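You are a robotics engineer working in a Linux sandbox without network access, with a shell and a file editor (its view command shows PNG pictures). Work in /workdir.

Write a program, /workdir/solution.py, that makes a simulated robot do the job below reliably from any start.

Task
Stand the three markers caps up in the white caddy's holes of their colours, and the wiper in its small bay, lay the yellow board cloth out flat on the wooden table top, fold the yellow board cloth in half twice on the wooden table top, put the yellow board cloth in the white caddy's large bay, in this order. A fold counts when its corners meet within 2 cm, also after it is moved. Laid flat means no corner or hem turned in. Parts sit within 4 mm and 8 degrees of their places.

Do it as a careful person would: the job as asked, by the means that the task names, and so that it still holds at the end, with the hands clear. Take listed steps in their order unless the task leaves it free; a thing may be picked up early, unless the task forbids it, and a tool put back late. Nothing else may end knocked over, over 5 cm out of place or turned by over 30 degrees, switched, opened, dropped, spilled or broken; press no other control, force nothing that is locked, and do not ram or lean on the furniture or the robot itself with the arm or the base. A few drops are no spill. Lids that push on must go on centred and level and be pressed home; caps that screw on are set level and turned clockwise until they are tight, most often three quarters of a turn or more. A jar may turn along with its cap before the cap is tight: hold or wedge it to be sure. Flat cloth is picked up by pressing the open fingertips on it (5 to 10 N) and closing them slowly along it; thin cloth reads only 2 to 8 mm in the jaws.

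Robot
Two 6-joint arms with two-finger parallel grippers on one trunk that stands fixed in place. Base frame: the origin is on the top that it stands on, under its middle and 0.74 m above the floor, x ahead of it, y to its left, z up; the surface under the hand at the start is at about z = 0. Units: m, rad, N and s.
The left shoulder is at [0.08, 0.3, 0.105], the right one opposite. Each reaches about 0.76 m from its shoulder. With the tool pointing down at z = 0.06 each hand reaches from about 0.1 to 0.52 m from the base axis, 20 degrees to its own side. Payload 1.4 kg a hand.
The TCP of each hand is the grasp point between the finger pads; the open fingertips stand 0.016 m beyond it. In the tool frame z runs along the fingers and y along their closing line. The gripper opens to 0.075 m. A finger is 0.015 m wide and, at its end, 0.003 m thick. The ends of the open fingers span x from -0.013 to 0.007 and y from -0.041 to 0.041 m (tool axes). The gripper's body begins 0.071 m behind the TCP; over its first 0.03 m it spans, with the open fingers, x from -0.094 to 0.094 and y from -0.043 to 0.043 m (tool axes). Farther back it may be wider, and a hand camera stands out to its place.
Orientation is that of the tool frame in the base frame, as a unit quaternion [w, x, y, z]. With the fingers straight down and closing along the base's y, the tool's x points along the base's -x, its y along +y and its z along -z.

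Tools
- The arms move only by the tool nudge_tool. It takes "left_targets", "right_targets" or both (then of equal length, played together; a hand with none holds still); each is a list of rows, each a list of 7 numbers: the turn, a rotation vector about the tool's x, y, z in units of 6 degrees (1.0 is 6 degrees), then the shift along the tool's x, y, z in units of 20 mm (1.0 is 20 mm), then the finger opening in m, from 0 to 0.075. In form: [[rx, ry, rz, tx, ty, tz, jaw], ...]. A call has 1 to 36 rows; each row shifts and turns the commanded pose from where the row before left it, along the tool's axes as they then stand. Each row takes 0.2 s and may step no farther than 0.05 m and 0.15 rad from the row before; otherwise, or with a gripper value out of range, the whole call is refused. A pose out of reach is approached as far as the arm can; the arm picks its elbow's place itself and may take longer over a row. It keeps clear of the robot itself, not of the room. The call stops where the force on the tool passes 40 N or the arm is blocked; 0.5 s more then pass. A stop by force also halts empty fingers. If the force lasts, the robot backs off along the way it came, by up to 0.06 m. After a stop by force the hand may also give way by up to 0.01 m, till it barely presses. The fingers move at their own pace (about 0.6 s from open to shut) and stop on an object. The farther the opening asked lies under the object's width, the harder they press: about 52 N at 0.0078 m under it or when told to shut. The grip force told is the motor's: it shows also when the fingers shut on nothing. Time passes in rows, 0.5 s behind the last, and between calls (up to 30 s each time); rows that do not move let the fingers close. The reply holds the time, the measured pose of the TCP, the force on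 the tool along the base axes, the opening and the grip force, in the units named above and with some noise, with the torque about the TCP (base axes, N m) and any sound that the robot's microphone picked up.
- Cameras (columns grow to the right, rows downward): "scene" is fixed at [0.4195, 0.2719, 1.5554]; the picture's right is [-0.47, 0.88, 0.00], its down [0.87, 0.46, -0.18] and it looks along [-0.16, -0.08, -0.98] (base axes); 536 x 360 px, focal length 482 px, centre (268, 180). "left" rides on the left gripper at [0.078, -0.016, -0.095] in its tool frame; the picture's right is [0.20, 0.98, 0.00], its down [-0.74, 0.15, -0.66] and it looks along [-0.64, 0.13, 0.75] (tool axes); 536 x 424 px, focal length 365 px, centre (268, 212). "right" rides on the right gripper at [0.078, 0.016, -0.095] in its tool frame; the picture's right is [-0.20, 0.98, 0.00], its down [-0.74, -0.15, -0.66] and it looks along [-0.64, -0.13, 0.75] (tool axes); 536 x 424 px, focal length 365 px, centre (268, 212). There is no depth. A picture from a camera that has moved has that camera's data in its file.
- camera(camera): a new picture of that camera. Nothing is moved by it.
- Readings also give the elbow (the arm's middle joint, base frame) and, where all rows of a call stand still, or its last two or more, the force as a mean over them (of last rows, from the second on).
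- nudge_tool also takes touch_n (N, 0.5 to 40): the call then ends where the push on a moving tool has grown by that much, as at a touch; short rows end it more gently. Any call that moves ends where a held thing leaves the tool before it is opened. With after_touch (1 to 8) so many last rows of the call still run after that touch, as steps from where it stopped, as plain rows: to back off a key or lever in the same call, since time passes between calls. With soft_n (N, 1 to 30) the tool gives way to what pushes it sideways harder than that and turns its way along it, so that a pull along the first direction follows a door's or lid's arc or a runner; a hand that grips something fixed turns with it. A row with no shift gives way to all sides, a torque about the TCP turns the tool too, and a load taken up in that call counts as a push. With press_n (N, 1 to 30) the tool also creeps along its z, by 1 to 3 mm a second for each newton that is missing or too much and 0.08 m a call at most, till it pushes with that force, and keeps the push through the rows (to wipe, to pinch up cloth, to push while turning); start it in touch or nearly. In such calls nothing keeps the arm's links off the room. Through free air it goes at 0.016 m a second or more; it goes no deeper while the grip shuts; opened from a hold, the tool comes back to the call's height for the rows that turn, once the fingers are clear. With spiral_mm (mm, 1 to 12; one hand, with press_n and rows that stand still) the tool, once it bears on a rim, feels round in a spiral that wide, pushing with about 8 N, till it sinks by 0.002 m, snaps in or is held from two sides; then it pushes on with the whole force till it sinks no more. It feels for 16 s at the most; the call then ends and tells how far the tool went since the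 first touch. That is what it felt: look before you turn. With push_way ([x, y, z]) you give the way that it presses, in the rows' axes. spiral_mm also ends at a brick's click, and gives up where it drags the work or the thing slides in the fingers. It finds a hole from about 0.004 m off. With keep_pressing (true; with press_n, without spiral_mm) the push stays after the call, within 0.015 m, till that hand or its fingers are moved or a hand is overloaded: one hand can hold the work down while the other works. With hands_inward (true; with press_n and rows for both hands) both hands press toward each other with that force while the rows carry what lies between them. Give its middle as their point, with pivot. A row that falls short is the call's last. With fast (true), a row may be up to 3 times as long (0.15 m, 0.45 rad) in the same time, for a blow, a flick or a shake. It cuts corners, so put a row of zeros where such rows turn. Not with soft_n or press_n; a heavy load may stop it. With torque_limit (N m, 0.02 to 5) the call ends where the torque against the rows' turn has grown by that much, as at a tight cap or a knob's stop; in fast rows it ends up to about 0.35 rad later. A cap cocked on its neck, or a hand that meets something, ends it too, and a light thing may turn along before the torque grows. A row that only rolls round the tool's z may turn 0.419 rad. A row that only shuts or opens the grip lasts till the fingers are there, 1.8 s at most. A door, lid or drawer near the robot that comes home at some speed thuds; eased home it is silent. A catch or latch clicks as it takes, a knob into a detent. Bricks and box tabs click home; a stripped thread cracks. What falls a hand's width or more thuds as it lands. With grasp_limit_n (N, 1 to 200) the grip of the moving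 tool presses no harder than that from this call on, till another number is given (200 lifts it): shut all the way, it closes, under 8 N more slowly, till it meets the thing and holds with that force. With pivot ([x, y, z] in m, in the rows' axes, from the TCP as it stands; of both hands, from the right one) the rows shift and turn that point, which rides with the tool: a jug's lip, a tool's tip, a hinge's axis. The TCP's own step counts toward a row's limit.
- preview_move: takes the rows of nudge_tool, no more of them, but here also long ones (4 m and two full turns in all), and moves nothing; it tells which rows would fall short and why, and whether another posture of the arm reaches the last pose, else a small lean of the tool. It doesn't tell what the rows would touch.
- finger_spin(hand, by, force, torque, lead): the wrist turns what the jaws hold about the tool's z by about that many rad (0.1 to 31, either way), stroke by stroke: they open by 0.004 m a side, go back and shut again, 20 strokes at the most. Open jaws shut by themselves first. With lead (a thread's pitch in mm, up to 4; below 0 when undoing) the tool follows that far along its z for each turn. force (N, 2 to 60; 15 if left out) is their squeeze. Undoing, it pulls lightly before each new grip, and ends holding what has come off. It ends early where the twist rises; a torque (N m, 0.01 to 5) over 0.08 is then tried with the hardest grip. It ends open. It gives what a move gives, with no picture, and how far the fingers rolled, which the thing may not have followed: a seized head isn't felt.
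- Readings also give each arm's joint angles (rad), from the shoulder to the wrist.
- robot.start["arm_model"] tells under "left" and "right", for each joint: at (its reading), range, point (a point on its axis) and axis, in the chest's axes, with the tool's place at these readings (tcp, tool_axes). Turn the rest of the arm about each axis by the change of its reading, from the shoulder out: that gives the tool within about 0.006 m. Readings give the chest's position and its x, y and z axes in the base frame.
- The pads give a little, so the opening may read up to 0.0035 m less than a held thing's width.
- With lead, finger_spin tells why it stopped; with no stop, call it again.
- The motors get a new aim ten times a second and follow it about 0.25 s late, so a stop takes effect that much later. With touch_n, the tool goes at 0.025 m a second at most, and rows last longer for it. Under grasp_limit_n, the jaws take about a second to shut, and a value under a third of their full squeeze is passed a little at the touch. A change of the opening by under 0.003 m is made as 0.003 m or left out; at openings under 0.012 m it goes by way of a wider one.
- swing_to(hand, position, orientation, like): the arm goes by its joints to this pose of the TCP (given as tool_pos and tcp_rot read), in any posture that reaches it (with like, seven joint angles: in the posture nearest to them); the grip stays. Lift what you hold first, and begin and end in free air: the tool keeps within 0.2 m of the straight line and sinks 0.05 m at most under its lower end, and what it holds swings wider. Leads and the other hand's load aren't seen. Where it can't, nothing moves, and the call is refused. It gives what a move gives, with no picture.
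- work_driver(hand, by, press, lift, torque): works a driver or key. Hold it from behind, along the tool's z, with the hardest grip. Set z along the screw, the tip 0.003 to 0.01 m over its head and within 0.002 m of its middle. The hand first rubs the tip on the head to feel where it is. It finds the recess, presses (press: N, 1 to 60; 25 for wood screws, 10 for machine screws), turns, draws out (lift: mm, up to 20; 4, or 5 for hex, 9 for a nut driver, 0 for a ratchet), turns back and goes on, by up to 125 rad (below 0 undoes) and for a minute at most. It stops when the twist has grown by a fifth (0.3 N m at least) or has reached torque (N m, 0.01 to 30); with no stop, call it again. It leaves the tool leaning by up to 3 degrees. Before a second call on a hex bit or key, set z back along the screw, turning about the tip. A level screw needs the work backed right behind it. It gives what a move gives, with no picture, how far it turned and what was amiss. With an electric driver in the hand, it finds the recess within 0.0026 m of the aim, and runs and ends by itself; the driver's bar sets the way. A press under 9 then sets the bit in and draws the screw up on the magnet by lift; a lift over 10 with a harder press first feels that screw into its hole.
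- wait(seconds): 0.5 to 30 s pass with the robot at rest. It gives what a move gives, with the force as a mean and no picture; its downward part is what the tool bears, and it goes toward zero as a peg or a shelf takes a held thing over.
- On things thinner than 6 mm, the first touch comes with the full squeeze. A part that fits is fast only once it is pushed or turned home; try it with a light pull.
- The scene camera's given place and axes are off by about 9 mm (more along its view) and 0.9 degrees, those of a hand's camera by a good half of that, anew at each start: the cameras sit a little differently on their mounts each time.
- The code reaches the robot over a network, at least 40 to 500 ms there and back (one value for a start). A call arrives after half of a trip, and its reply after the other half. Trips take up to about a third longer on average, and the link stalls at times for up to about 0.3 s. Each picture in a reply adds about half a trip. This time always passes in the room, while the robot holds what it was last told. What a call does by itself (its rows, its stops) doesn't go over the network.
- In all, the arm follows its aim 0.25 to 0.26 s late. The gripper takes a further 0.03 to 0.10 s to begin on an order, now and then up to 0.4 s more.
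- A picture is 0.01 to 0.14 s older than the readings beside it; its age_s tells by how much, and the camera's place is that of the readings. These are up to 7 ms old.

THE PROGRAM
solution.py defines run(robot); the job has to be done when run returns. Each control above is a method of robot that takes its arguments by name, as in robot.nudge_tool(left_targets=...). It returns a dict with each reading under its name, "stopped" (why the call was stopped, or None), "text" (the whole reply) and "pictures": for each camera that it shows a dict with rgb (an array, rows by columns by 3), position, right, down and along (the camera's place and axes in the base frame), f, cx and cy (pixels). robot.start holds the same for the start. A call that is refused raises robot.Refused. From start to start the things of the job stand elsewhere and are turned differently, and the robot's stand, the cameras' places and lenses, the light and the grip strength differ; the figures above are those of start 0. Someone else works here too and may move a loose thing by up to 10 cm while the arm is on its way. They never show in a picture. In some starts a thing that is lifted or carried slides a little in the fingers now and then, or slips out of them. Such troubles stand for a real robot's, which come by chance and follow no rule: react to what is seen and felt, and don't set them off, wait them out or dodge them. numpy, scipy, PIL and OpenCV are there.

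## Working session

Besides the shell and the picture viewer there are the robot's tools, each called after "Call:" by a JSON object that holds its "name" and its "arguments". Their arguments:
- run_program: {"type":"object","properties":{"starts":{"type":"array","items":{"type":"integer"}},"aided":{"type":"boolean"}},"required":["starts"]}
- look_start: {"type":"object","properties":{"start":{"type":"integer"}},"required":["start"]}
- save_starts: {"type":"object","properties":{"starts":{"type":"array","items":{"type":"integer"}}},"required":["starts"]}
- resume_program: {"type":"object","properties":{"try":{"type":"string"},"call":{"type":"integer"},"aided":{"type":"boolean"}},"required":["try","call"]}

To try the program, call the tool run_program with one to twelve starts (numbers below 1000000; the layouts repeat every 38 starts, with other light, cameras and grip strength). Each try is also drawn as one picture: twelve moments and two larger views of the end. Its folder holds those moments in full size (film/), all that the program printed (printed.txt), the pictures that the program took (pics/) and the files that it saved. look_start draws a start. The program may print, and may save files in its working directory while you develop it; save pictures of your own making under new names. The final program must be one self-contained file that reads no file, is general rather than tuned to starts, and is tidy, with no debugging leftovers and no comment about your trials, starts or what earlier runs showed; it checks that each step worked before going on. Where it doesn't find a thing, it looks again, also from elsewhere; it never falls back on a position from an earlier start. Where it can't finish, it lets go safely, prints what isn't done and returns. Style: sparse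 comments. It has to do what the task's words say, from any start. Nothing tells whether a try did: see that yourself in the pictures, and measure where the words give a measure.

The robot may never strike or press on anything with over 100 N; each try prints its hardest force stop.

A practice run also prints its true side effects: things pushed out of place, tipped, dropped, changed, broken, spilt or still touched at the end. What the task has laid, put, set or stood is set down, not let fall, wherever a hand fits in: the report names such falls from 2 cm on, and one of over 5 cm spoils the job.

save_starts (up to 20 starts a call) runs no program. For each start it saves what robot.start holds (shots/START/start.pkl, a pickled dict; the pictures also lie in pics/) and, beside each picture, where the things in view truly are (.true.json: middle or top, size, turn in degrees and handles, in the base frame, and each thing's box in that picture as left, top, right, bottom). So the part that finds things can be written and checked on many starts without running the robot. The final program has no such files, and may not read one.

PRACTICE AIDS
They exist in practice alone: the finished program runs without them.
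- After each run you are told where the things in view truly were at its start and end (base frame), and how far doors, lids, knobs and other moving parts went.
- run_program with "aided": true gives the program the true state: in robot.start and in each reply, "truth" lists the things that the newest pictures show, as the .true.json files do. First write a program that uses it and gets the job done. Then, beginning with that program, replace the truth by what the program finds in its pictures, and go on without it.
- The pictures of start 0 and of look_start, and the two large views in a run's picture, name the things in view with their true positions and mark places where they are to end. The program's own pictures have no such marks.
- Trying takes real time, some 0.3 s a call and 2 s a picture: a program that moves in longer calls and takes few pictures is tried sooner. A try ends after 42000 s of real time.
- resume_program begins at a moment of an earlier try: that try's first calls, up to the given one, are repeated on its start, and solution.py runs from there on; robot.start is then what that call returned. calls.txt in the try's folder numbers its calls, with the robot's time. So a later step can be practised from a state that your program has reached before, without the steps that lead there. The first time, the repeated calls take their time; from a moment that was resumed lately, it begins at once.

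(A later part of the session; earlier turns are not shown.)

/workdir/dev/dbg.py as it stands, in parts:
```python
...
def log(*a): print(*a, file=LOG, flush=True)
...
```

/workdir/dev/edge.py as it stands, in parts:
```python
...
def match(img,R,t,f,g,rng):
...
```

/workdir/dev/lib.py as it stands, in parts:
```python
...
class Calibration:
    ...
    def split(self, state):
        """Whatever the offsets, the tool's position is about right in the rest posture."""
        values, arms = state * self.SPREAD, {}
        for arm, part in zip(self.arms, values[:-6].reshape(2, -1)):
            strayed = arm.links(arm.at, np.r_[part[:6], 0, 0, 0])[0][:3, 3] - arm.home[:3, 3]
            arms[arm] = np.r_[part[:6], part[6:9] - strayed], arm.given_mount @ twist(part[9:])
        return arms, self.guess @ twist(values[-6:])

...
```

```bash
cd /workdir; cat dev/tops.py dev/pics.py; grep -n 'TRUTH measured\|  quad\|^== ' runs/080_start106/log.txt | sed -n '12,50p' | cut -c1-200 | sed 's/, /,/g'; grep 'camera' runs/080_start106/log.txt | awk '$1>185 && $1<390 {printf "%s%s ", $1, substr($3,1,1)}'
```

```text
# tops.py run scale [first last]: top views of each "measured"/"tip" moment, true corners marked
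import sys,re,glob; sys.path.insert(0,'dev'); from show import *; import show
def moments(run):
    ns=[]; out=[]
    for l in open(f'runs/{run}/log.txt'):
        m=re.match(r'(\d+) camera (left|right)',l)
        if m: ns.append(int(m[1]))
        if l.startswith('==') or 'sight' in l or 'TRUTH closed' in l: ns=[]
        m=re.match(r'\s*TRUTH (measured|tip) (.*)',l)
        if m and ns: out.append((m[1],ns,eval(m[2]))); ns=[]
    return out
def picture(run,kind,ns,t,scale,box=(0.12,0.54,-0.08,0.36)):
    im,o=top(run,ns,box,scale)
    for k,c in enumerate(t[0] if t else []):
        p=(int((box[3]-c[1]/1000)/TABLE.step*scale),int((box[1]-c[0]/1000)/TABLE.step*scale)); cv2.circle(im,p,3,(255,0,255),1); cv2.putText(im,'%d z%d'%(k,c[2]),(p[0]+4,p[1]),0,0.35,(255,255,255),1)
    cv2.putText(im,f'{run[:3]}s{run.split("start")[1]} {kind} {ns[0]}-{ns[-1]} {t and t[1]}',(2,12),0,0.42,(255,255,255),1); return im
if __name__=='__main__':
    scale=float(sys.argv[1]); ims=[]
    import functools; show.load=functools.lru_cache(1)(show.load)
    for a in sys.argv[2:]:
        r,*rng=a.split(':'); run=sorted(glob.glob(f'runs/{r}*'))[0][5:]; lo,hi=map(int,rng[0].split('-')) if rng else (0,9999)
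        ims+=[picture(run,k,ns,t,scale) for k,ns,t in moments(run) if lo<=ns[-1]<=hi and (len(rng)<2 or k[0]==rng[1])]
    tile(ims,width=2000)
import sys; sys.path.insert(0,'dev'); from show import *
ims=[]
for a in sys.argv[2:]:
    r,ns=a.split(':'); import glob; run=sorted(glob.glob(f'runs/{r}*'))[0][5:]; Vs=load(run)
    for n in map(int,ns.split(',')): ims.append(draw(Vs[n],float(sys.argv[1])))
tile(ims,width=1620)
231:  quad 0.29 [[80,465],[121,356],[310,396],[230,517]] [116,192,145,159] dents [11,25,23,24] blunts [5,18,22,30] [ 1  9 21 14]
232:== spread call 120 22:09:48
233:== unfurl call 120 22:09:48
281:== lay call 152 22:13:10
297:  TRUTH measured [[[199,288,1],[217,16,2],[410,-45,1],[467,215,23]],0.84,0.031]
299:  quad 0.83 [[201,285],[190,27],[407,-46],[481,213]] [258,228,269,289] dents [16,4,7,29] blunts [2,12,2,14] [12 16  2  1]
300:== spread call 167 22:14:22
313:== lay call 174 22:14:50
331:  TRUTH measured [[[495,299,5],[510,5,1],[216,-4,1],[227,241,1]],0.98,0.01]
333:  quad 0.97 [[204,249],[213,-5],[502,3],[493,294]] [255,289,292,292] dents [3,3,8,24] blunts [7,1,11,1] [7 0 0 7]
334:== smooth call 191 22:15:47
351:  TRUTH measured [[[470,288,5],[494,-4,1],[199,-29,1],[207,230,1]],0.99,0.013]
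353:  quad 0.97 [[180,231],[196,-30],[487,-7],[469,286]] [262,292,293,295] dents [4,3,3,25] blunts [1,2,5,3] [7 0 1 7]
354:== spread call 207 22:16:24
367:== lay call 214 22:16:53
381:  TRUTH measured [[[204,260,1],[203,-24,1],[498,-33,4],[489,241,27]],0.98,0.027]
383:  quad 0.97 [[200,255],[199,-25],[494,-34],[501,243]] [280,295,278,301] dents [12,2,5,16] blunts [4,4,4,7] [1 1 0 0]
384:== smooth call 227 22:18:03
405:  TRUTH measured [[[195,272,1],[192,-21,1],[486,-26,5],[478,245,27]],0.99,0.027]
407:  quad 0.99 [[196,270],[188,-24],[483,-26],[489,247]] [294,296,274,294] dents [6,2,6,17] blunts [4,2,8,7] [2 1 0 3]
408:== spread call 247 22:18:57
421:== lay call 254 22:19:21
438:  TRUTH measured [[[199,268,1],[209,-24,1],[504,-14,3],[485,262,26]],0.99,0.026]
440:  quad 0.99 [[200,267],[207,-25],[497,-16],[495,263]] [292,290,279,295] dents [2,1,6,14] blunts [2,1,5,5] [2 0 1 1]
441:== smooth call 270 22:20:24
458:  TRUTH measured [[[178,255,1],[194,-39,1],[489,-18,4],[463,254,26]],0.99,0.026]
460:  quad 0.98 [[179,252],[191,-41],[485,-19],[473,255]] [294,294,274,294] dents [3,4,4,17] blunts [4,2,1,8] [1 2 1 1]
461:== spread call 286 22:21:11
474:== lay call 293 22:21:36
488:  TRUTH measured [[[218,268,3],[201,-18,4],[496,-40,4],[509,245,20]],0.99,0.02]
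490:  quad 0.99 [[218,266],[198,-21],[492,-40],[514,245]] [287,294,286,297] dents [5,2,6,10] blunts [2,1,5,10] [0 0 0 0]
491:== spread call 306 22:22:38
504:== lay call 313 22:23:10
518:  TRUTH measured [[[205,268,2],[200,-19,4],[497,-30,3],[490,250,26]],1.0,0.026]
520:  quad 0.98 [[205,265],[199,-22],[491,-30],[500,252]] [288,293,282,295] dents [6,2,6,11] blunts [4,4,5,6] [1 0 0 0]
521:== smooth call 326 22:24:15
541:  TRUTH measured [[[190,268,1],[193,-25,1],[490,-22,4],[476,254,26]],0.99,0.026]
543:  quad 0.99 [[192,265],[190,-26],[486,-24],[486,254]] [291,297,278,294] dents [6,1,4,14] blunts [4,1,6,2] [1 0 0 2]
544:== spread call 345 22:24:56
187r 189l 191l 201l 202r 204l 205r 207l 209l 210r 221l 222r 224l 225r 227l 238l 239r 241l 242r 244l 247l 249l 250r 261l 262r 264l 265r 267l 270l 280l 281r 283l 284r 286l 288l 289r 300l 301r 303l 304r 306l 308l 309r 320l 321r 323l 324r 326l 336l 337r 339l 340r 342l 345l 347l 348r 359l 360r 362l 363r 365l 375l 376r 378l 379r 381l 384l 
```

```bash
cd /workdir; python3 dev/tops.py 2 080_start106:200-290:m 080_start106:860-1000:m 080_start107:490-700:m 2>&1 | tail -3
```

```text
(no output)
```

View /workdir/view/a.png

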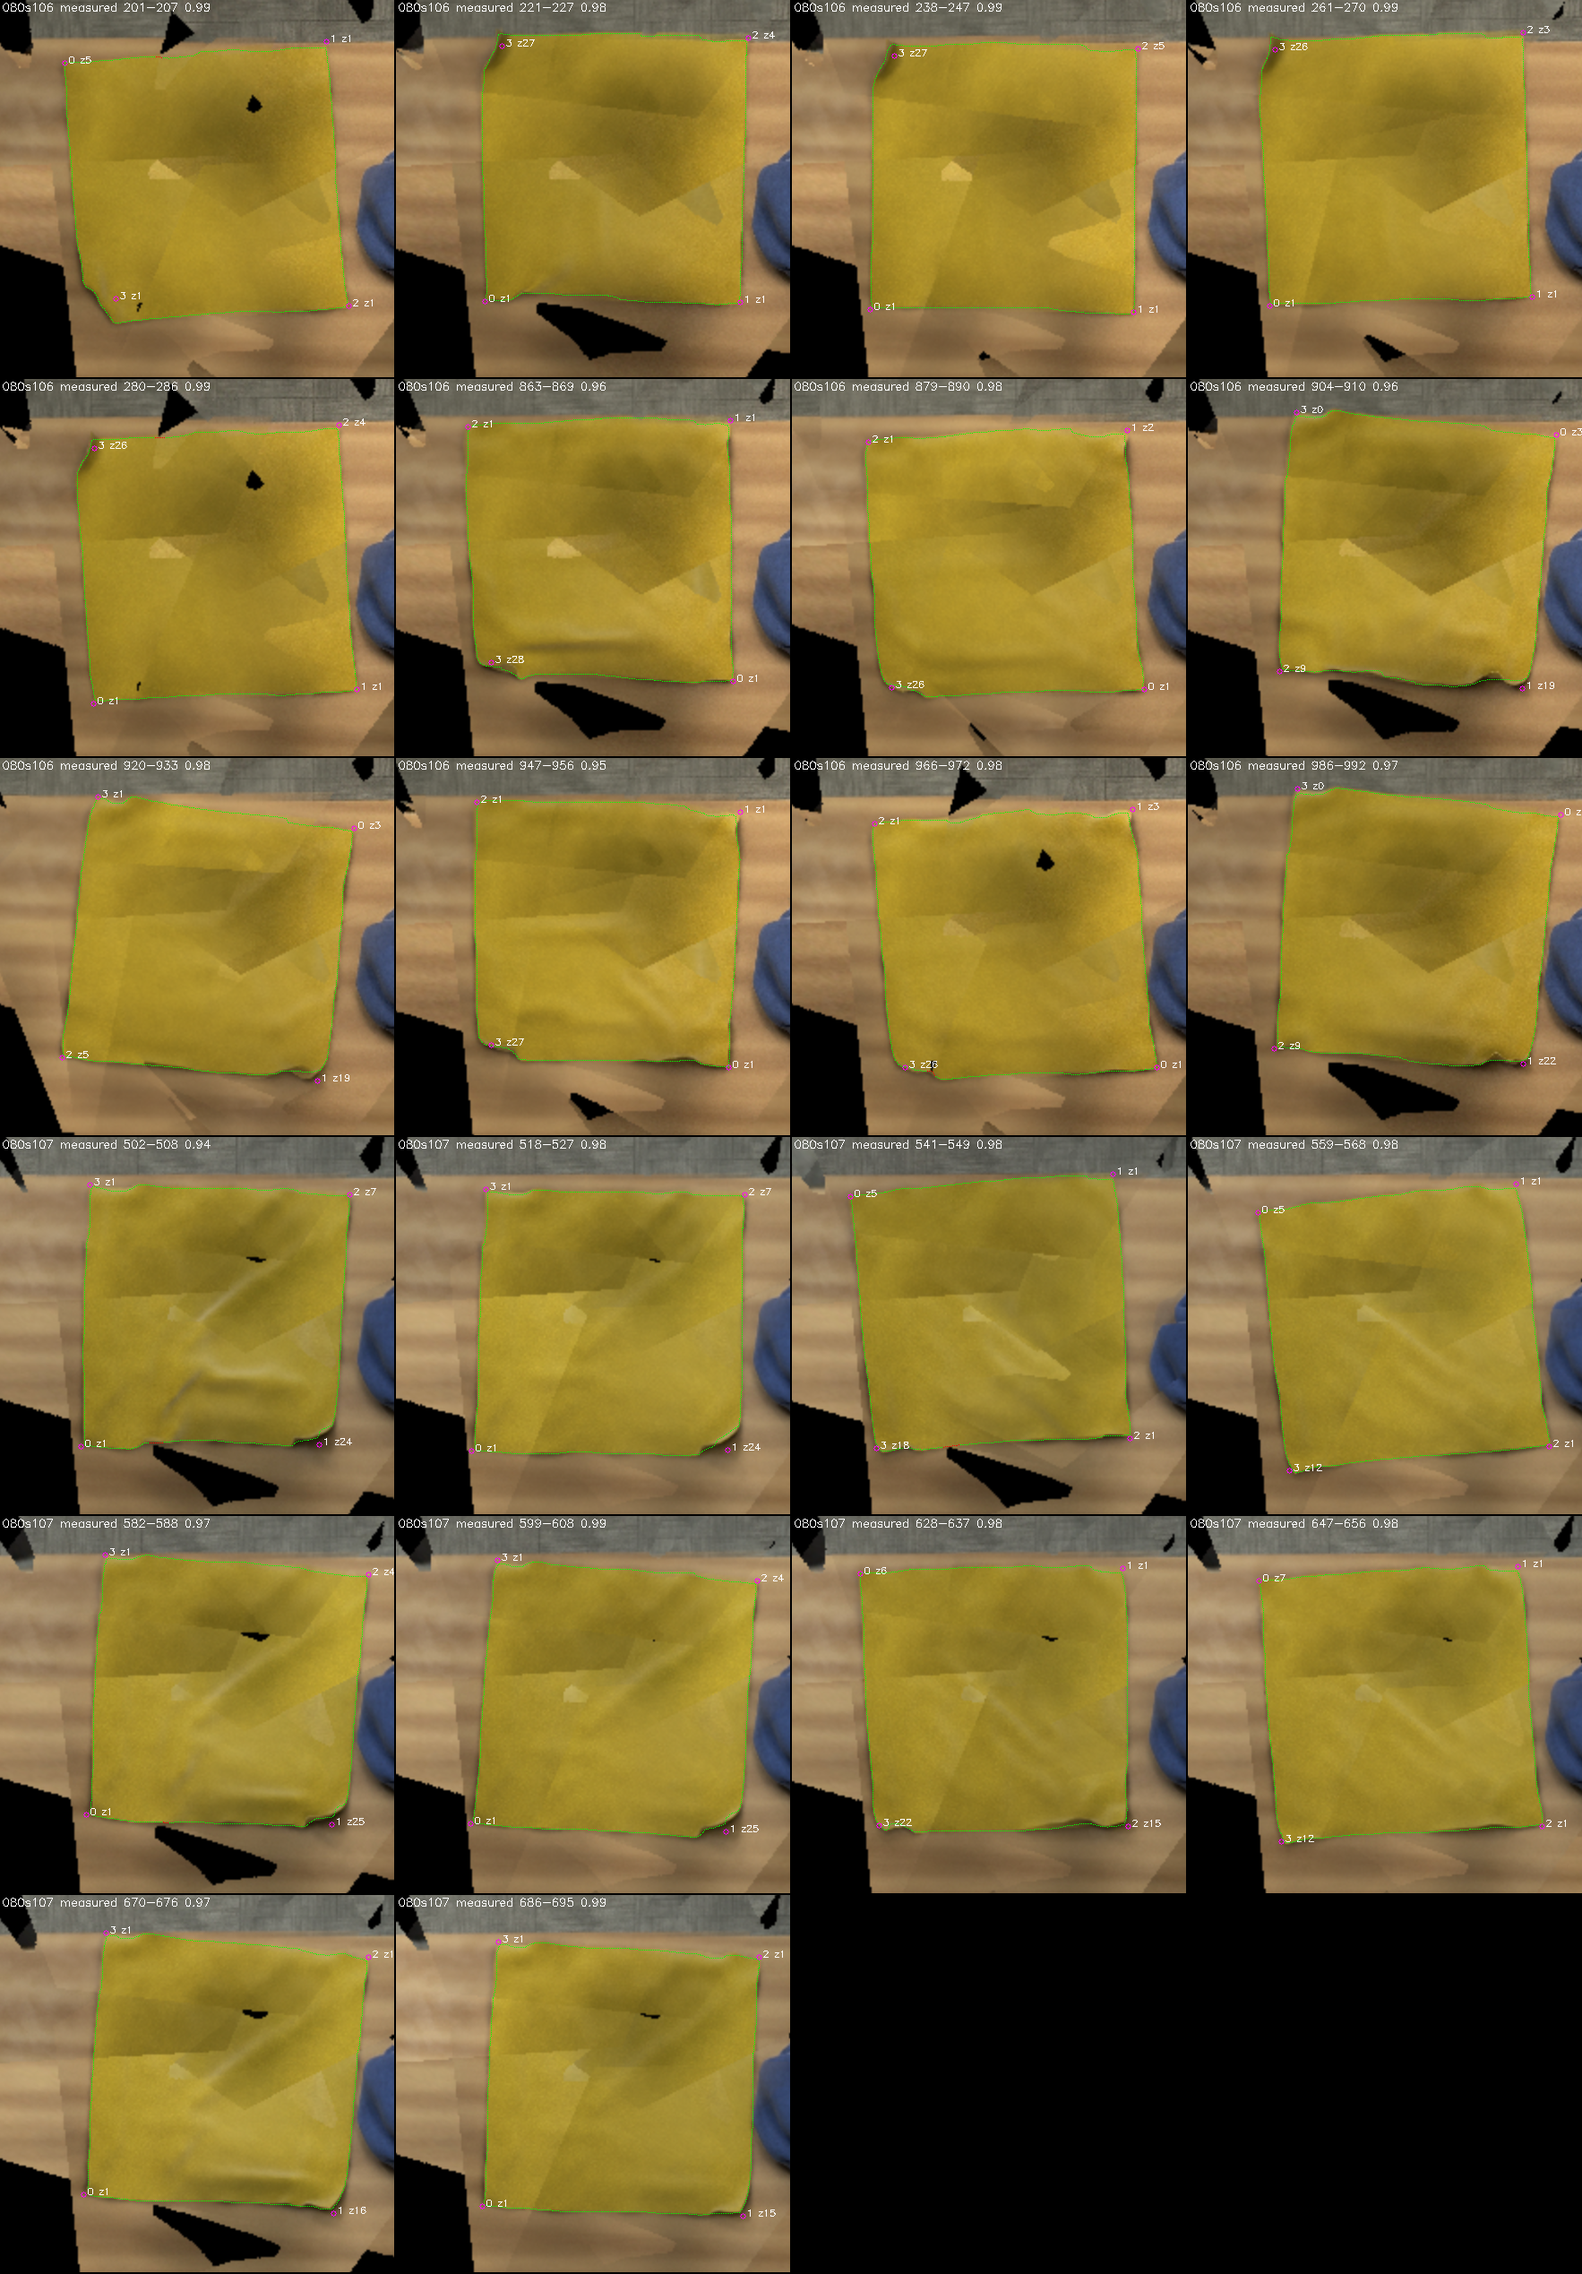

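```bash
cd /workdir; cat dev/t70.py; python3 dev/t70.py 080 over | cut -c1-250; python3 dev/t70.py 075 | cut -c1-250; cat dev/exp_s8.py; diff dev/old/src_075/j_cloth.py dev/src/j_cloth.py | grep -n -i 'fold_over(' 
```

```text
# fold_again: strip before (truth errors), result, outline after
import re,glob,sys,numpy as np
from itertools import combinations
for d in sorted(sum([glob.glob(f'runs/{r}_start*') for r in sys.argv[1].split(',')],[])):
    L=open(d+'/log.txt').read().splitlines(); row=None; order=None; last=None; f=lambda v:'%4d%4d%3d'%tuple(v); V={}
    for l in L:
        if l.startswith('VARIANT'): V=eval('dict(%s)'%l[8:-9])
        if l.startswith('== '):
            if row and not l.startswith('== set_down'): print(row); row=None
            if l.startswith('== fold_once'):
                C=np.array(last[0]); o=np.argsort(C[:,0]); order=sorted(o[:2],key=lambda k:-C[k,1])+sorted(o[2:],key=lambda k:C[k,1])
            if l.startswith('== fold_again'):
                NL,NR,FR,FL=np.array(last[0])[order]; row='%s %4s %s L%s R%s'%(d[5:8]+'s'+d.split('start')[1],l.split()[3],V.get(sys.argv[2],'') if len(sys.argv)>2 else '',f(NL-FL),f(NR-FR))
        m=re.match(r'\s*TRUTH ([\w ]+?) (\[.*)',l)
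        if m and eval(m[2]):
            last=eval(m[2]); C=np.array(last[0])
            if row and m[1]=='measured' and '->' not in row:
                NL,NR,FR,FL=C[order]; row+=' -> NR%s NL%s FL%s max %3d xy %3d'%(f(NR-FR),f(NL-FR),f(FL-FR),max(np.linalg.norm(a-b) for a,b in combinations(C,2)),max(np.linalg.norm((a-b)[:2]) for a,b in combinations(C,2)))
        if row and l.startswith('SCOOP'): s=eval(l[6:]); row+=' w%.1f'%s['w']
        if row and l.startswith('  cover'): row+=' c'+l[8:]
        if row and l.startswith('  quad') and ' q' not in row:
            m=re.match(r'  quad (\S+) \[\[.*\]\] (\[.*?\]) dents (\[.*?\])',l); row+=' q%s %s d%d'%(m[1],np.array(eval(m[2])),max(eval(m[3])))
        if row and '!!' in l: row+=' '+l[5:35]
    if row: print(row)
080s106  668 6 L   1   2  8 R  -1   2  2 w2.2 c0.00 -> NR  -1   2  2 NL  -5  -3  2 FL -13  12 26 max  31 xy  17 q0.26 [150 150 145 153] d6
080s106 1257 6 L  25 -11  1 R  28  -5 -4 w2.1 c0.30 fold_over a layer was left beh -> NR  34  -5 -8 NL  60 274 -8 FL  60 236-21 max 280 xy 280 q0.43 [283 156 274  77] d33
080s107  302 6 L  -1  -3  2 R  -1   2  2 w2.2 c0.00 -> NR  -1   3  1 NL  -4 -10  5 FL -17  -5  4 max  18 xy  17 q0.25 [151 139 147 164] d11
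080s107  733 6 L  -6   1  8 R  -3   1  2 w2.5 c0.00 -> NR  -3   0  3 NL  -9 -12  0 FL -48  41 15 max  67 xy  65 q0.25 [133 137 155 163] d17
080s107 1159 6 L  -5   1  8 R   3  -1  2 w2.5 c0.00 -> NR   3  -1  2 NL  -5 -15  1 FL  -5  -1 20 max  23 xy  16 q0.26 [137 153 146 166] d11
080s109  402 1 L  -4   2  6 R  -1   3  2 w2.2 c0.00 -> NR   0   2  2 NL  -4 -19  2 FL   3   1 19 max  27 xy  21 q0.28 [154 142 145 162] d17
080s110  768 6 L -12   1  4 R  -2   3  2 w2.4 c0.00 -> NR  -1   5  2 NL -12 -14  0 FL  -2   2 21 max  28 xy  21 q0.27 [155 148 147 160] d9
080s111  695 6 L  -7   3  1 R  -3   1  5 w2.0 c0.00 -> NR  -2   6  2 NL  -9 -15  0 FL   2   8  3 max  25 xy  25 q0.26 [150 118 156 163] d15
080s111 1194 6 L -13   8  9 R   5   7 -4 w1.9 c0.00 -> NR  16  29 -2 NL -26 -37 18 FL  -7  -2  5 max  80 xy  78 q0.24 [127 130 182 157] d8
080s113  437 1 L  -5   1  4 R   0  -1  1 w2.1 c0.00 -> NR   1  -1  2 NL  -1 -13  2 FL  -2  -1 20 max  21 xy  13 q0.26 [150 136 146 162] d16
080s113  630 1 L  -3  -3  9 R  -6  -1  2 w2.4 c0.00 -> NR  -6  -2  1 NL -19 -24  0 FL  -7  -7 11 max  30 xy  30 q0.26 [157 133 149 159] d10
080s113 1165 1 L  -7   0 11 R   0   1  2 w2.1 c0.00 -> NR   1   0  1 NL  -9 -14  0 FL -10  -9 18 max  22 xy  17 q0.25 [149 144 139 156] d8
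080s114  303 6 L   1  -1  5 R   2   0  1 w2.3 c0.00 -> NR   3   1  1 NL  -3 -14  0 FL  -2  -6  5 max  16 xy  16 q0.25 [152 128 147 165] d13
080s114  889 6 L  -1   0  4 R  -2   7  8 w2.3 c0.00 -> NR   0   4  2 NL   7 -12  1 FL  11   4  4 max  17 xy  17 q0.24 [142 122 149 153] d18
080s115 1050 1 L  20   3  3 R  -9   2  8 w2.0 c0.00 -> NR  -6   5  4 NL -15 -16 11 FL -28   4  6 max  28 xy  28 q0.26 [135 131 164 165] d12
080s116 1330 1 L   3  -2  3 R   0   2 15 w2.3 c0.00 -> NR  -1   3  2 NL   7 -14 13 FL  -6  -1 36 max  36 xy  18 q0.25 [148 148 138 158] d9
080s117  344 1 L   3   2  1 R   5   5  3 w1.7 c0.09 fold_over a layer was left beh -> NR   5   5  3 NL -32 286  7 FL -23 294  1 max 294 xy 294 q0.43 [280 144 291  91] d35
080s117  535 1 L   0  -1  3 R   1   0  8 w2.3 c0.00 -> NR   1   0  2 NL   3 -20  0 FL   6  -5  6 max  20 xy  20 q0.26 [156 122 156 155] d23
080s117  737 1 L   0  -4  1 R  -2  -3  1 w1.7 c0.07 -> NR  -2  -3  1 NL  -7  -7  1 FL   8 176  0 max 183 xy 183 q0.29 [147 138 190 163] d26
075s100  840  L  -6 -19  7 R   0  -2  5 w1.8 c0.00 measure an arm was stopped on  -> NR  -1  -1  2 NL  -2  10  5 FL   3   0  8 max  11 xy  11 q0.25 [131 149 143 152] d18
075s101  398  L  -8  -1  2 R  -4   1  5 w1.8 c0.00 -> NR  -4   0  2 NL -13   2 15 FL   2  40  4 max  42 xy  40 q0.26 [149 141 152 158] d9
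075s101  779  L   7  -2  1 R -12  -7  4 w2.2 c0.00 -> NR -10  -5  2 NL  -4  -1  2 FL  -7  12  8 max  18 xy  17 q0.25 [155 149 141 152] d7
075s102  275  L   2   1  2 R  -1   1  6 w2.0 c0.00 -> NR   0   2  4 NL   2   4 17 FL  -2  11 15 max  18 xy  11 q0.25 [147 156 145 151] d7
075s103  723  L  -9 -31  2 R  12  15  1 w2.3 c0.00 -> NR  12  13 -2 NL  14 -14  6 FL  21   5 13 max  28 xy  27 q0.26 [157 138 138 150] d15
075s104  588  L  -3   3  2 R  -3   3  2 w2.2 c0.00 -> NR  -1   4  2 NL  -8 -12  5 FL   5   4  4 max  20 xy  20 q0.27 [153 125 157 165] d15
075s104  883  L -54 -10  3 R  20  27  0 w2.7 c0.00 -> NR  21  30  0 NL -45   6  7 FL   4   0  7 max  70 xy  70 q0.24 [137 141 140 154] d26
075s105  316  L  -1   1 12 R   3   1  1 w1.8 c0.36 fold_over a layer was left beh -> NR   4   3  1 NL   3 277 17 FL  10 294  0 max 294 xy 294 q0.42 [284 148 289  73] d41
075s105  605  L  14 -10 -2 R   4  -9  0 w2.0 c0.00 -> NR   5  -8  0 NL  -1  -7 12 FL -16  -1 11 max  24 xy  22 q0.24 [141 138 151 149] d10
075s105 1291  L  -9   1 15 R   1   2  2 w2.0 c0.00 -> NR   1   3  1 NL -11 -18  2 FL  -5  10  5 max  28 xy  28 q0.25 [142 123 155 158] d15
075s94  684  L   1 -30  0 R  -7  -6  4 w1.8 c0.00 -> NR  -9  -6  1 NL  -4   2  2 FL   1   3 11 max  16 xy  13 q0.26 [153 152 141 152] d4
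075s95  301  L   2   2  2 R  -1  -1  1 w1.9 c0.00 -> NR  -1   0  2 NL   4   4  6 FL   0   7  9 max  11 xy   7 q0.25 [147 152 143 157] d6
075s96  418  L  -4  -1  1 R  -3   3 14 w1.7 c0.00 -> NR  -2   2  9 NL   2  -1 15 FL  11 229 -3 max 230 xy 230 q0.26 [269 141 222  35] d47
075s96  693  L  -1  -2  1 R   0  -1  4 w2.3 c0.00 carry stopped in row 1 (left h -> NR   6  -4  5 NL  -1 -26 14 FL  -5 -10 40 max  41 xy  26 q0.26 [145 143 146 165] d9
075s96  981  L  -1   2  5 R   1   4  0 w2.1 c0.00 -> NR   3   3  0 NL  -5   8  9 FL  -7  17 20 max  27 xy  18 q0.32 [150 173 159 188] d8
075s97  620  L -10   1  0 R  90  20  2 w2.2 c0.12 fold_over a layer was left beh -> NR  95  29 -2 NL  27 294  2 FL  41 293  0 max 295 xy 295 q0.45 [258 171 267  77] d28
075s97  816  L  -9  -4  2 R   4  10  6 w2.6 c0.00 -> NR   4   8  1 NL  -3 -18  0 FL   5   1  4 max  26 xy  26 q0.25 [154 127 147 159] d9
075s97 1094  L  -6   5 12 R  10  22  0 w1.6 c0.11 fold_over a layer was left beh -> NR  10  23  0 NL  20 274 18 FL  23 293  3 max 293 xy 293 q0.42 [298 142 290  61] d43
075s98  643  L  -5   4  2 R   1   6  0 w2.1 c0.00 -> NR   2   5  1 NL -17 -10  8 FL -11   1 15 max  25 xy  24 q0.25 [144 150 142 156] d11
075s98  886  L  -3   2  0 R   2   4  7 w2.1 c0.00 -> NR   1   1  5 NL   2  -1  9 FL   4   8  7 max  11 xy   9 q0.25 [148 146 145 152] d3
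075s99  287  L  -1   0  8 R   0   2  5 w2.1 c0.00 -> NR   1   2  1 NL   3 -24  5 FL   8  -2 11 max  26 xy  26 q0.26 [151 114 162 155] d18
075s99  733  L  -4   1  3 R   0   5  2 w2.1 c0.00 -> NR   6  24  2 NL -20 -21  5 FL  -7   6 28 max  52 xy  51 q0.25 [132 149 137 157] d26
075s99  986  L  -2  -3  8 R  -3  -3  3 w2.4 c0.00 -> NR  -2  -2  1 NL  -7 -18  7 FL   2  -3  6 max  20 xy  19 q0.26 [139 140 150 162] d8
PEEK = False; BEGAN = time.time(); CAP = 85 * 60
try: VAR = variant()
except Exception: VAR = dict(over=4)
_fold_over = Cloth.fold_over
Cloth.fold_over = lambda s, q, side, g, z, peak, over: _fold_over(s, q, side, g, z, peak, over if side == 0 else (VAR['over'] / 1000, over[1]))
_advance = Cloth.advance
def advance(self):
    age = time.time() - BEGAN
    if age > CAP - 360 and LAST[0] not in ('smooth', 'fold_once', 'fold_again', 'stow', 'slide') or age > CAP + 360: raise Failed('time')
    return _advance(self)
Cloth.advance = advance
run = guarded(run)
78:<         self.stretch(*self.fold_over(quad, 0, self.hem_grasps(quad, 0, 0.016, 0.009), 0.002, 0.08, (0.015, 0)), 0.004)
80:>         corners, way = self.fold_over(quad, 0, self.hem_grasps(quad, 0, 0.016, 0.009), 0.002, 0.08, (0.015, 0))
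84:<         corners, way = self.fold_over(strip, 3, {self.left: grasp}, 0.004, 0.04, (0.009, 0.003))
86:>         corners, way = self.fold_over(strip, 3, {self.left: grasp}, 0.004, 0.04, (0.004, 0.003))
```

```bash
cd /workdir
cat > dev/t75.py <<'E'
# corner heights by own index whenever the cloth lies open
import re,glob,sys,numpy as np
for d in sorted(sum([glob.glob(f'runs/{r}_start*') for r in sys.argv[1].split(',')],[])):
    out=[]
    for l in open(d+'/log.txt'):
        m=re.match(r'== (\w+) call (\d+)',l)
        if m and m[1] in('unfurl','fold_once','fold_again','smooth'): out.append({'unfurl':'U','fold_once':'F1','fold_again':'F2','smooth':'s'}[m[1]])
        m=re.match(r'\s*TRUTH measured (.*)',l)
        if m and eval(m[1]):
            C,o,_=eval(m[1]); C=np.array(C)
            if o>.93:
                x=np.argsort(C[:,0]); order=sorted(x[:2],key=lambda k:-C[k,1])+sorted(x[2:],key=lambda k:C[k,1])
                out.append('[%s|%s]'%(''.join(map(str,order)),','.join(str(z) if z>6 else '' for z in C[:,2])))
    print(d[5:8],d.split('start')[1],' '.join(out)[:int(sys.argv[2])])
E
python3 dev/t75.py 080,075 330; cat dev/src/a_base.py | sed -n 1,232p
```

```text
075 100 U U U U U U [3210|,11,,] [3210|,11,,] s [3210|,10,,] [3210|,8,,] s [3210|,8,,] F1 F2
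075 101 U U U [3012|,,,12] s [3012|,,,12] F1 F2 U U U U [0123|,,,11] s [0123|,,,11] F1 F2
075 102 U [3012|,,,18] s [3012|,,,10] F1 F2
075 103 U U U U U [1032|,,,] [2301|,,,19] s [2301|,,,19] [1032|,11,,] s [1032|,11,,] F1 F2 U U U U
075 104 U U U U [1032|,,,] s [1032|,,,] [2301|,,7,] s [2301|,,,] F1 F2 U U U [3012|12,,,16] s [3012|,,,18] F1 F2 U U [1230|,14,,18]
075 105 U [3210|,,,] s [3210|,,,] F1 F2 U U [1230|,9,16,] s [1230|,8,15,] [0321|,,,7] s [0321|,,,11] F1 F2 U U U [3012|7,9,9,] s [3012|,8,9,7] [2103|,,,] s [2103|,,,] [3012|,15,,] [2103|,,,] s [2103|,,,] [2103|,,,] [2103|,,,] [2103|,,,] [2103|,,,] U [1032|,,,] s [1032|,,,] F1 F2 U
075 94 U [0123|,22,,] s [0123|,22,,] [3210|,,,10] [0123|,,,] [0123|,,,] U U U [3012|,,,22] U [3012|7,,,] s [3012|,,,] F1 F2
075 95 U [3210|,,,15] s [3210|,,,11] F1 F2
075 96 U U U [1230|,,,10] [0321|,,,] s [0321|,,,] F1 F2 U U [0123|,14,,8] s [0123|,17,,8] F1 F2 U U U [2301|,,,11] s [2301|,,,15] F1 F2 U
075 97 U U U [2301|,,,] [1032|,,,] s [1032|,,,] F1 F2 U [3012|,,,] s [3012|,,,] F1 F2 U [2103|,17,,] s [2103|,16,,] [3012|,,,19] s [3012|,,,18] [2103|,15,,] s [2103|,14,,] F1 F2 U
075 98 U [3210|,,,14] s [3210|,,,7] F1 U U U [2103|,12,,] s [2103|,11,,] [2103|,9,,] s [2103|,8,,] F1 F2 U U [3012|9,,,] s [3012|,,,] F1 F2
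075 99 U [3210|,,12,] s [3210|,,,] F1 F2 U U U U U [1230|,30,16,] s [1230|,31,14,] [0321|8,,,14] s [0321|,,,10] F1 F2 U U [1032|,,,] s [1032|,,,] F1 F2
080 106 U [3210|,,,] s [3210|,,,] [0123|,,,27] s [0123|,,,27] [0123|,,,26] s [0123|,,,26] [0123|,,,20] [0123|,,,26] s [0123|,,,26] [0123|,,,26] s [0123|,,,27] U U U U s [3012|,,,21] [2103|,,,] s [2103|,,,] F1 F2 U U [3012|,,,28] s [3012|,,,26] [2103|,19,9,] s [2103|,19,,] [3012|,,,27] s [3012|,,,26] [2103|,22,9,] s [2103|,20,,] [3012|,,
080 107 U U [3210|,,,] s [3210|,,,] F1 F2 U U [0123|,24,7,] s [0123|,24,7,] [3210|,,,18] s [3210|,,,12] [0123|,25,,] s [0123|,25,,] [3210|,,15,22] s [3210|7,,,12] [0123|,16,,] s [0123|,15,,] F1 F2 U U [3210|7,,,30] s [3210|7,,,31] [0123|,20,,] s [0123|,19,,] [3210|7,,,29] s [3210|7,,,31] [0123|,22,,] s [0123|,22,,] [3210|8,,,30] s [3210
080 108 U U [2103|,,,] s [2103|,,,] F1 U [1032|,22,,] s [1032|,23,,] [2301|,,,] [1032|,26,,8] s [1032|,27,,8] [2301|,,,13] s [2301|,,,10] [1032|,11,,] s [1032|,12,,] U [2103|,21,,] s [2103|,22,,] [3012|8,,,] s [3012|,,,] [2103|,21,,] [3012|,,,29] s [3012|8,,,29] [2103|,25,,] s [2103|,22,,] [3012|,,,29] s [3012|,,,29] U U U [3210|,12,,] 
080 109 U [3210|,,,16] s [3210|,,,17] [0123|,15,,] s [0123|,14,,] [3210|,,,25] s [3210|,,,23] [0123|,20,,] s [0123|,17,,] F1 F2 U U [3210|,,,21] s [3210|,,9,21] U U [0321|,,,8] s [0321|,,,8] s [1230|,18,,10] [0321|,,,9] s [0321|,,,9] [0321|,9,,11] s [0321|,9,,13] U U U
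080 110 U [3012|,,,26] s [3012|,,,24] [2103|,15,,] s [2103|,15,,] [3012|,,,27] s [3012|,,,28] [2103|,17,,] s [2103|,18,,] [3012|,,,26] s [3012|,,,27] [2103|,21,,] U U U [3012|,,,23] s [3012|,,,22] [2103|,17,,] s [2103|,15,,] F1 F2 U U U [3012|,,,24] s [3012|,,,24] [2103|,14,,] s [2103|,16,,] [3012|,,,24] s [3012|,,,25] [2103|,14,,] s [2
080 111 U [3012|,,,27] s [3012|,,,29] [2103|,19,8,] s [2103|,19,,] [3012|9,,,28] s [3012|,,,29] [2103|,19,8,] s [2103|,19,,] [3012|,,,28] s [3012|,,,23] [2103|,19,28,] s [2103|,20,,] U U [0321|,11,8,] [0321|,11,,] [0321|,8,,] s [0321|,9,,] F1 F2 U U [1032|,27,,13] s [1032|,12,,13] [2301|,,,11] s [2301|,,,11] [1032|,27,,] s [1032|,21,,] 
080 112 U [3012|,,,25] s [3012|,,,28] [2103|,21,,] s [2103|,22,,] [3012|,,,27] s [3012|,,,29] [2103|,27,,] s [2103|,27,,] [3012|,,,31] s [3012|,,,31] [2103|,25,,] s [2103|,26,,] U U U
080 113 U U U [2301|8,,,] s [2301|7,,,] [2301|8,,,] s [2301|8,,,] F1 F2 U [1230|,,8,] s [1230|,,8,] F1 F2 U s [3210|,,,] [3210|,,7,] s [3210|,,,] [0123|8,,,] s [0123|,,,] F1 U U U [3210|,,,] s [3210|,,,] [3210|,,,] s [3210|,,,] F1 F2 U
080 114 U [3210|,,,] [0123|8,11,,13] s [0123|,13,7,13] F1 F2 U U U [2103|,,8,] U U U [2301|,11,,15] s [2301|,11,,15] [1032|10,,,] s [1032|,,,] [2301|,15,,7] s [2301|,15,,] F1 F2 U U [1032|,,,] s [1032|,,,] F1 U
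080 115 U [3210|,,,13] U U [2301|,15,,] s [2301|,15,,] [2301|,14,,] s [2301|,15,8,] F1 U U U U [1230|,14,,] s [1230|,17,,] [1230|,12,8,] s [1230|,15,,] [0321|,,,21] s [0321|7,,,21] U [1032|,,,] s [1032|,,,] [2301|,19,7,] s [2301|,20,,] F1 F2 U
080 116 U [3012|12,,,21] s [3012|20,,,20] [2103|,15,,] s [2103|,13,,] F1 U U [1230|,,,14] s [1230|,,,14] [0321|9,8,,] s [0321|,8,,] [1230|,,,8] s [1230|,,,8] U U [1230|,14,,9] s [1230|,11,,9] [0321|8,,,] s [0321|,,,] F1 U [2301|,12,,12] s [2301|,12,,12] [2301|,12,,15] s [2301|,12,,13] F1 U [3012|,,,16] s [3012|,,,18] [2103|,18,,] s [210
080 117 U [0123|12,,,] [3210|,,16,26] s [3210|,,,17] [0123|,20,,] s [0123|,21,,] [3210|,,12,24] s [3210|,,,23] F1 F2 U U [2301|,,,] s [2301|,,,] F1 F2 U [1230|,30,,] s [1230|,27,,] [0321|,,,14] s [0321|,,,9] F1 F2 U [3210|,,,23] s [3210|,,,24] [0123|,22,,] s [0123|,25,,] [3210|,,8,24] s [3210|,,9,23] [0123|,25,,] s [0123|,27,,] [3210|,,
"""Tidies markers, a wiper and a board cloth into a caddy with a two-armed robot."""
from contextlib import suppress
from copy import copy
from functools import partial
from itertools import cycle, product

import cv2
import numpy as np
from scipy import ndimage
from scipy.optimize import least_squares
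from scipy.spatial.transform import Rotation

UP = np.array([0.0, 0.0, 1.0])
DOWN = np.diag([-1.0, 1.0, -1.0])
JOINTS = [0, 1, 3, 4, 5, 6]
ELBOW = np.eye(6)[2]
JAW_OPEN = 0.075
TIP = 0.016
rad = np.radians


class Failed(Exception):
    """A step could not be done."""


class Setback(Failed):
    """Something went amiss that another try may mend."""


def rot(vector):
    return cv2.Rodrigues(np.array(vector, float))[0]


def rotvec(matrix):
    return Rotation.from_matrix(matrix).as_rotvec()


def nearest_rotation(matrix):
    u, _, v = np.linalg.svd(matrix)
    return u @ v


def unit(vector):
    return np.asarray(vector, float) / (np.linalg.norm(vector) + 1e-12)


def distance(a, b):
    return float(np.linalg.norm(np.subtract(a, b)))


def wrap(angle, period=2 * np.pi):
    return (angle + period / 2) % period - period / 2


def bearing(vector):
    return float(np.arctan2(vector[1], vector[0]))


def heading(angle):
    return np.array([np.cos(angle), np.sin(angle), 0.0])


def at_height(point, z):
    return np.array([point[0], point[1], z], float)


def crossing(lines):
    """The point nearest to these lines, each a point and a way, and how far they miss it."""
    planes, start = [np.eye(3) - np.outer(way, way) for _, way in lines], lines[-1][0]
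    pull = sum(plane @ (point - start) for plane, (point, _) in zip(planes, lines))
    nearest = start + np.linalg.lstsq(sum(planes), pull, rcond=1e-6)[0]
    return nearest, max(np.linalg.norm(plane @ (nearest - point)) for plane, (point, _) in zip(planes, lines))


def frame(position, axes):
    pose = np.eye(4)
    pose[:3, :3], pose[:3, 3] = axes, position
    return pose


def flat_frame(x, y, yaw, z=0.0):
    return frame([x, y, z], rot(yaw * UP))


def twist(vector):
    return frame(vector[3:6], rot(vector[:3]))


def inverse(pose):
    return frame(-pose[:3, :3].T @ pose[:3, 3], pose[:3, :3].T)


def apply(pose, points):
    return np.asarray(points, float) @ pose[:3, :3].T + pose[:3, 3]


def shifted(pose, shift):
    return frame(pose[:3, 3] + shift, pose[:3, :3])


def blend(a, b, share):
    turn = rotvec(a[:3, :3].T @ b[:3, :3])
    return frame(a[:3, 3] + share * (b[:3, 3] - a[:3, 3]), a[:3, :3] @ rot(share * turn))


def pointing(position, yaw, lean=0.0):
    """Tool pose with the fingers down, leaning forward along yaw; the jaws close across yaw."""
    return frame(position, rot(yaw * UP) @ rot([0, -lean, 0]) @ DOWN)


class Camera:
    def __init__(self, pose, picture):
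        self.pose, self.f = pose, picture["f"]
        self.centre = np.array([picture["cx"], picture["cy"]]) - 0.5
        self.position = pose[:3, 3]

    def project(self, points):
        local = (np.asarray(points, float) - self.position) @ self.pose[:3, :3]
        return local[..., :2] / np.maximum(local[..., 2:], 1e-3) * self.f + self.centre

    def rays(self, pixels):
        flat = (np.asarray(pixels, float) - self.centre) / self.f
        return np.concatenate([flat, np.ones_like(flat[..., :1])], -1) @ self.pose[:3, :3].T

    def on_plane(self, pixels, z):
        rays = self.rays(pixels)
        return self.position + rays * (z - self.position[2]) / np.minimum(rays[..., 2:], -1e-3)


def given_pose(picture):
    axes = np.array([picture["right"], picture["down"], picture["along"]]).T
    return frame(picture["position"], nearest_rotation(axes))


class Arm:
    """Kinematics of one arm. Its offsets (six of the joints, three of the base) and its camera mount get calibrated."""

    def __init__(self, side, start):
        model, chest = start["arm_model"][side], np.array(start["chest position"])
        self.side = side
        self.at = np.array(model["at"])[JOINTS]
        self.limits = np.array(model["range"])[JOINTS]
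        self.points = np.array(model["point"])[JOINTS] + chest
        self.axes = np.array([unit(a) for a in np.array(model["axis"])[JOINTS]])
        self.home = frame(model["tcp"] + chest, nearest_rotation(np.array(model["tool_axes"]).T))
        self.base = at_height(self.points[0], 0.0)
        self.offsets = np.zeros(9)
        self.jaw = start[side + "_width"]
        self.load = np.zeros((0, 3))
        self.read(start)
        self.given_mount = inverse(self.read_pose) @ given_pose(start["pictures"][side])
        self.mount = self.given_mount

    def read(self, reply):
        w, x, y, z = reply[self.side + "_tcp_rot"]
        self.read_pose = frame(reply[self.side + "_tool_pos"], Rotation.from_quat([x, y, z, w]).as_matrix())
        self.joints = np.array(reply[self.side + "_joint angles"])[JOINTS]
        self.width, self.squeeze = reply[self.side + "_width"], reply[self.side + "_grasp_force"]

    def links(self, joints, offsets):
        pose, points, axes = frame(offsets[6:], np.eye(3)), [], []
        for point, axis, angle in zip(self.points, self.axes, joints + offsets[:6] - self.at):
            points.append(apply(pose, point))
            axes.append(pose[:3, :3] @ axis)
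            turn = rot(axis * angle)
            pose = pose @ frame(point - turn @ point, turn)
        return pose @ self.home, np.array(points), np.array(axes)

    def forward(self, joints):
        """The tool's pose as it is read at these joint readings."""
        return self.links(joints, np.zeros(9))[0]

    def true_pose(self, joints):
        return self.links(joints, self.offsets)[0]

    def skeleton(self, joints):
        """Points along the links, the hand and its camera."""
        pose, points, _ = self.links(joints, self.offsets)
        bends = np.r_[points, apply(pose, [[0, 0, -0.1], [0.1, 0, -0.11], [0, 0, -0.09], [0, 0, -0.02]])]
        return np.concatenate([np.linspace(a, b, int(distance(a, b) / 0.025) + 2) for a, b in zip(bends, bends[1:])])

    def correction(self, joints, offsets=None):
        return self.links(joints, self.offsets if offsets is None else offsets)[0] @ inverse(self.forward(joints))

    @property
    def pose(self):
        return self.correction(self.joints) @ self.read_pose

    @property
    def position(self):
        return self.pose[:3, 3]

    def solve(self, goal, seed=None, margin=0.02):
        """Joint readings that put the true tool at the goal, or None."""
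        if seed is None:
            toward = bearing(goal[:3, 3] - self.base) * self.axes[0, 2]
            seed = [toward, 0.5, 1.4, 1.2, 1.57, 0.0]
        lowest, highest = self.limits[:, 0] + margin + 3 * max(margin, 0) * ELBOW, self.limits[:, 1] - margin
        joints, sizes = seed + ELBOW * max(0.3 - seed[2], 0), [np.inf] * 4
        for _ in range(40):
            pose, points, axes = self.links(joints, self.offsets)
            error = np.r_[goal[:3, 3] - pose[:3, 3], 0.3 * rotvec(goal[:3, :3] @ pose[:3, :3].T)]
            sizes.append(np.linalg.norm(error))
            if sizes[-1] < 1e-4:
                return joints
            if sizes[-1] > 0.9 * sizes[-5]:
                break
            jacobian = np.c_[np.cross(axes, pose[:3, 3] - points), 0.3 * axes].T
            step = np.linalg.solve(jacobian.T @ jacobian + 2e-5 * np.eye(6), jacobian.T @ error)
            step *= min(1.0, 0.5 / np.abs(step).max())
            joints = np.clip(joints + step, lowest, highest)
        return None

    def within_reach(self, goal, seed=None, margin=0.05):
        """The goal, leaning away from the arm's base (or back) by as little as it takes to reach it."""
        across = np.cross(unit(at_height(goal[:3, 3], 0.0) - self.base), UP)
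        for lean in rad([0, 4, 8, 12, 16, 20, -8, 25, 30, -16, 36, 42, 50, 60, 70]):
            pose = frame(goal[:3, 3], rot(across * lean) @ goal[:3, :3])
            if self.solve(pose, seed, margin) is not None:
                return pose
        raise Setback(f"the {self.side} hand cannot reach {np.round(goal[:3, 3], 2)}")

    def trace(self, poses, joints):
        """Joint readings along straight lines through the poses."""
        route, count = [], 4 if len(poses) < 5 else 1
        for a, b in zip(poses, poses[1:]):
            for k in range(count):
                joints = self.solve(blend(a, b, (k + 1) / count), joints, margin=-0.03)
                if joints is None:
                    raise Setback(f"the {self.side} hand cannot reach {np.round(b[:3, 3], 2)}")
                route.append(joints)
        return route
```

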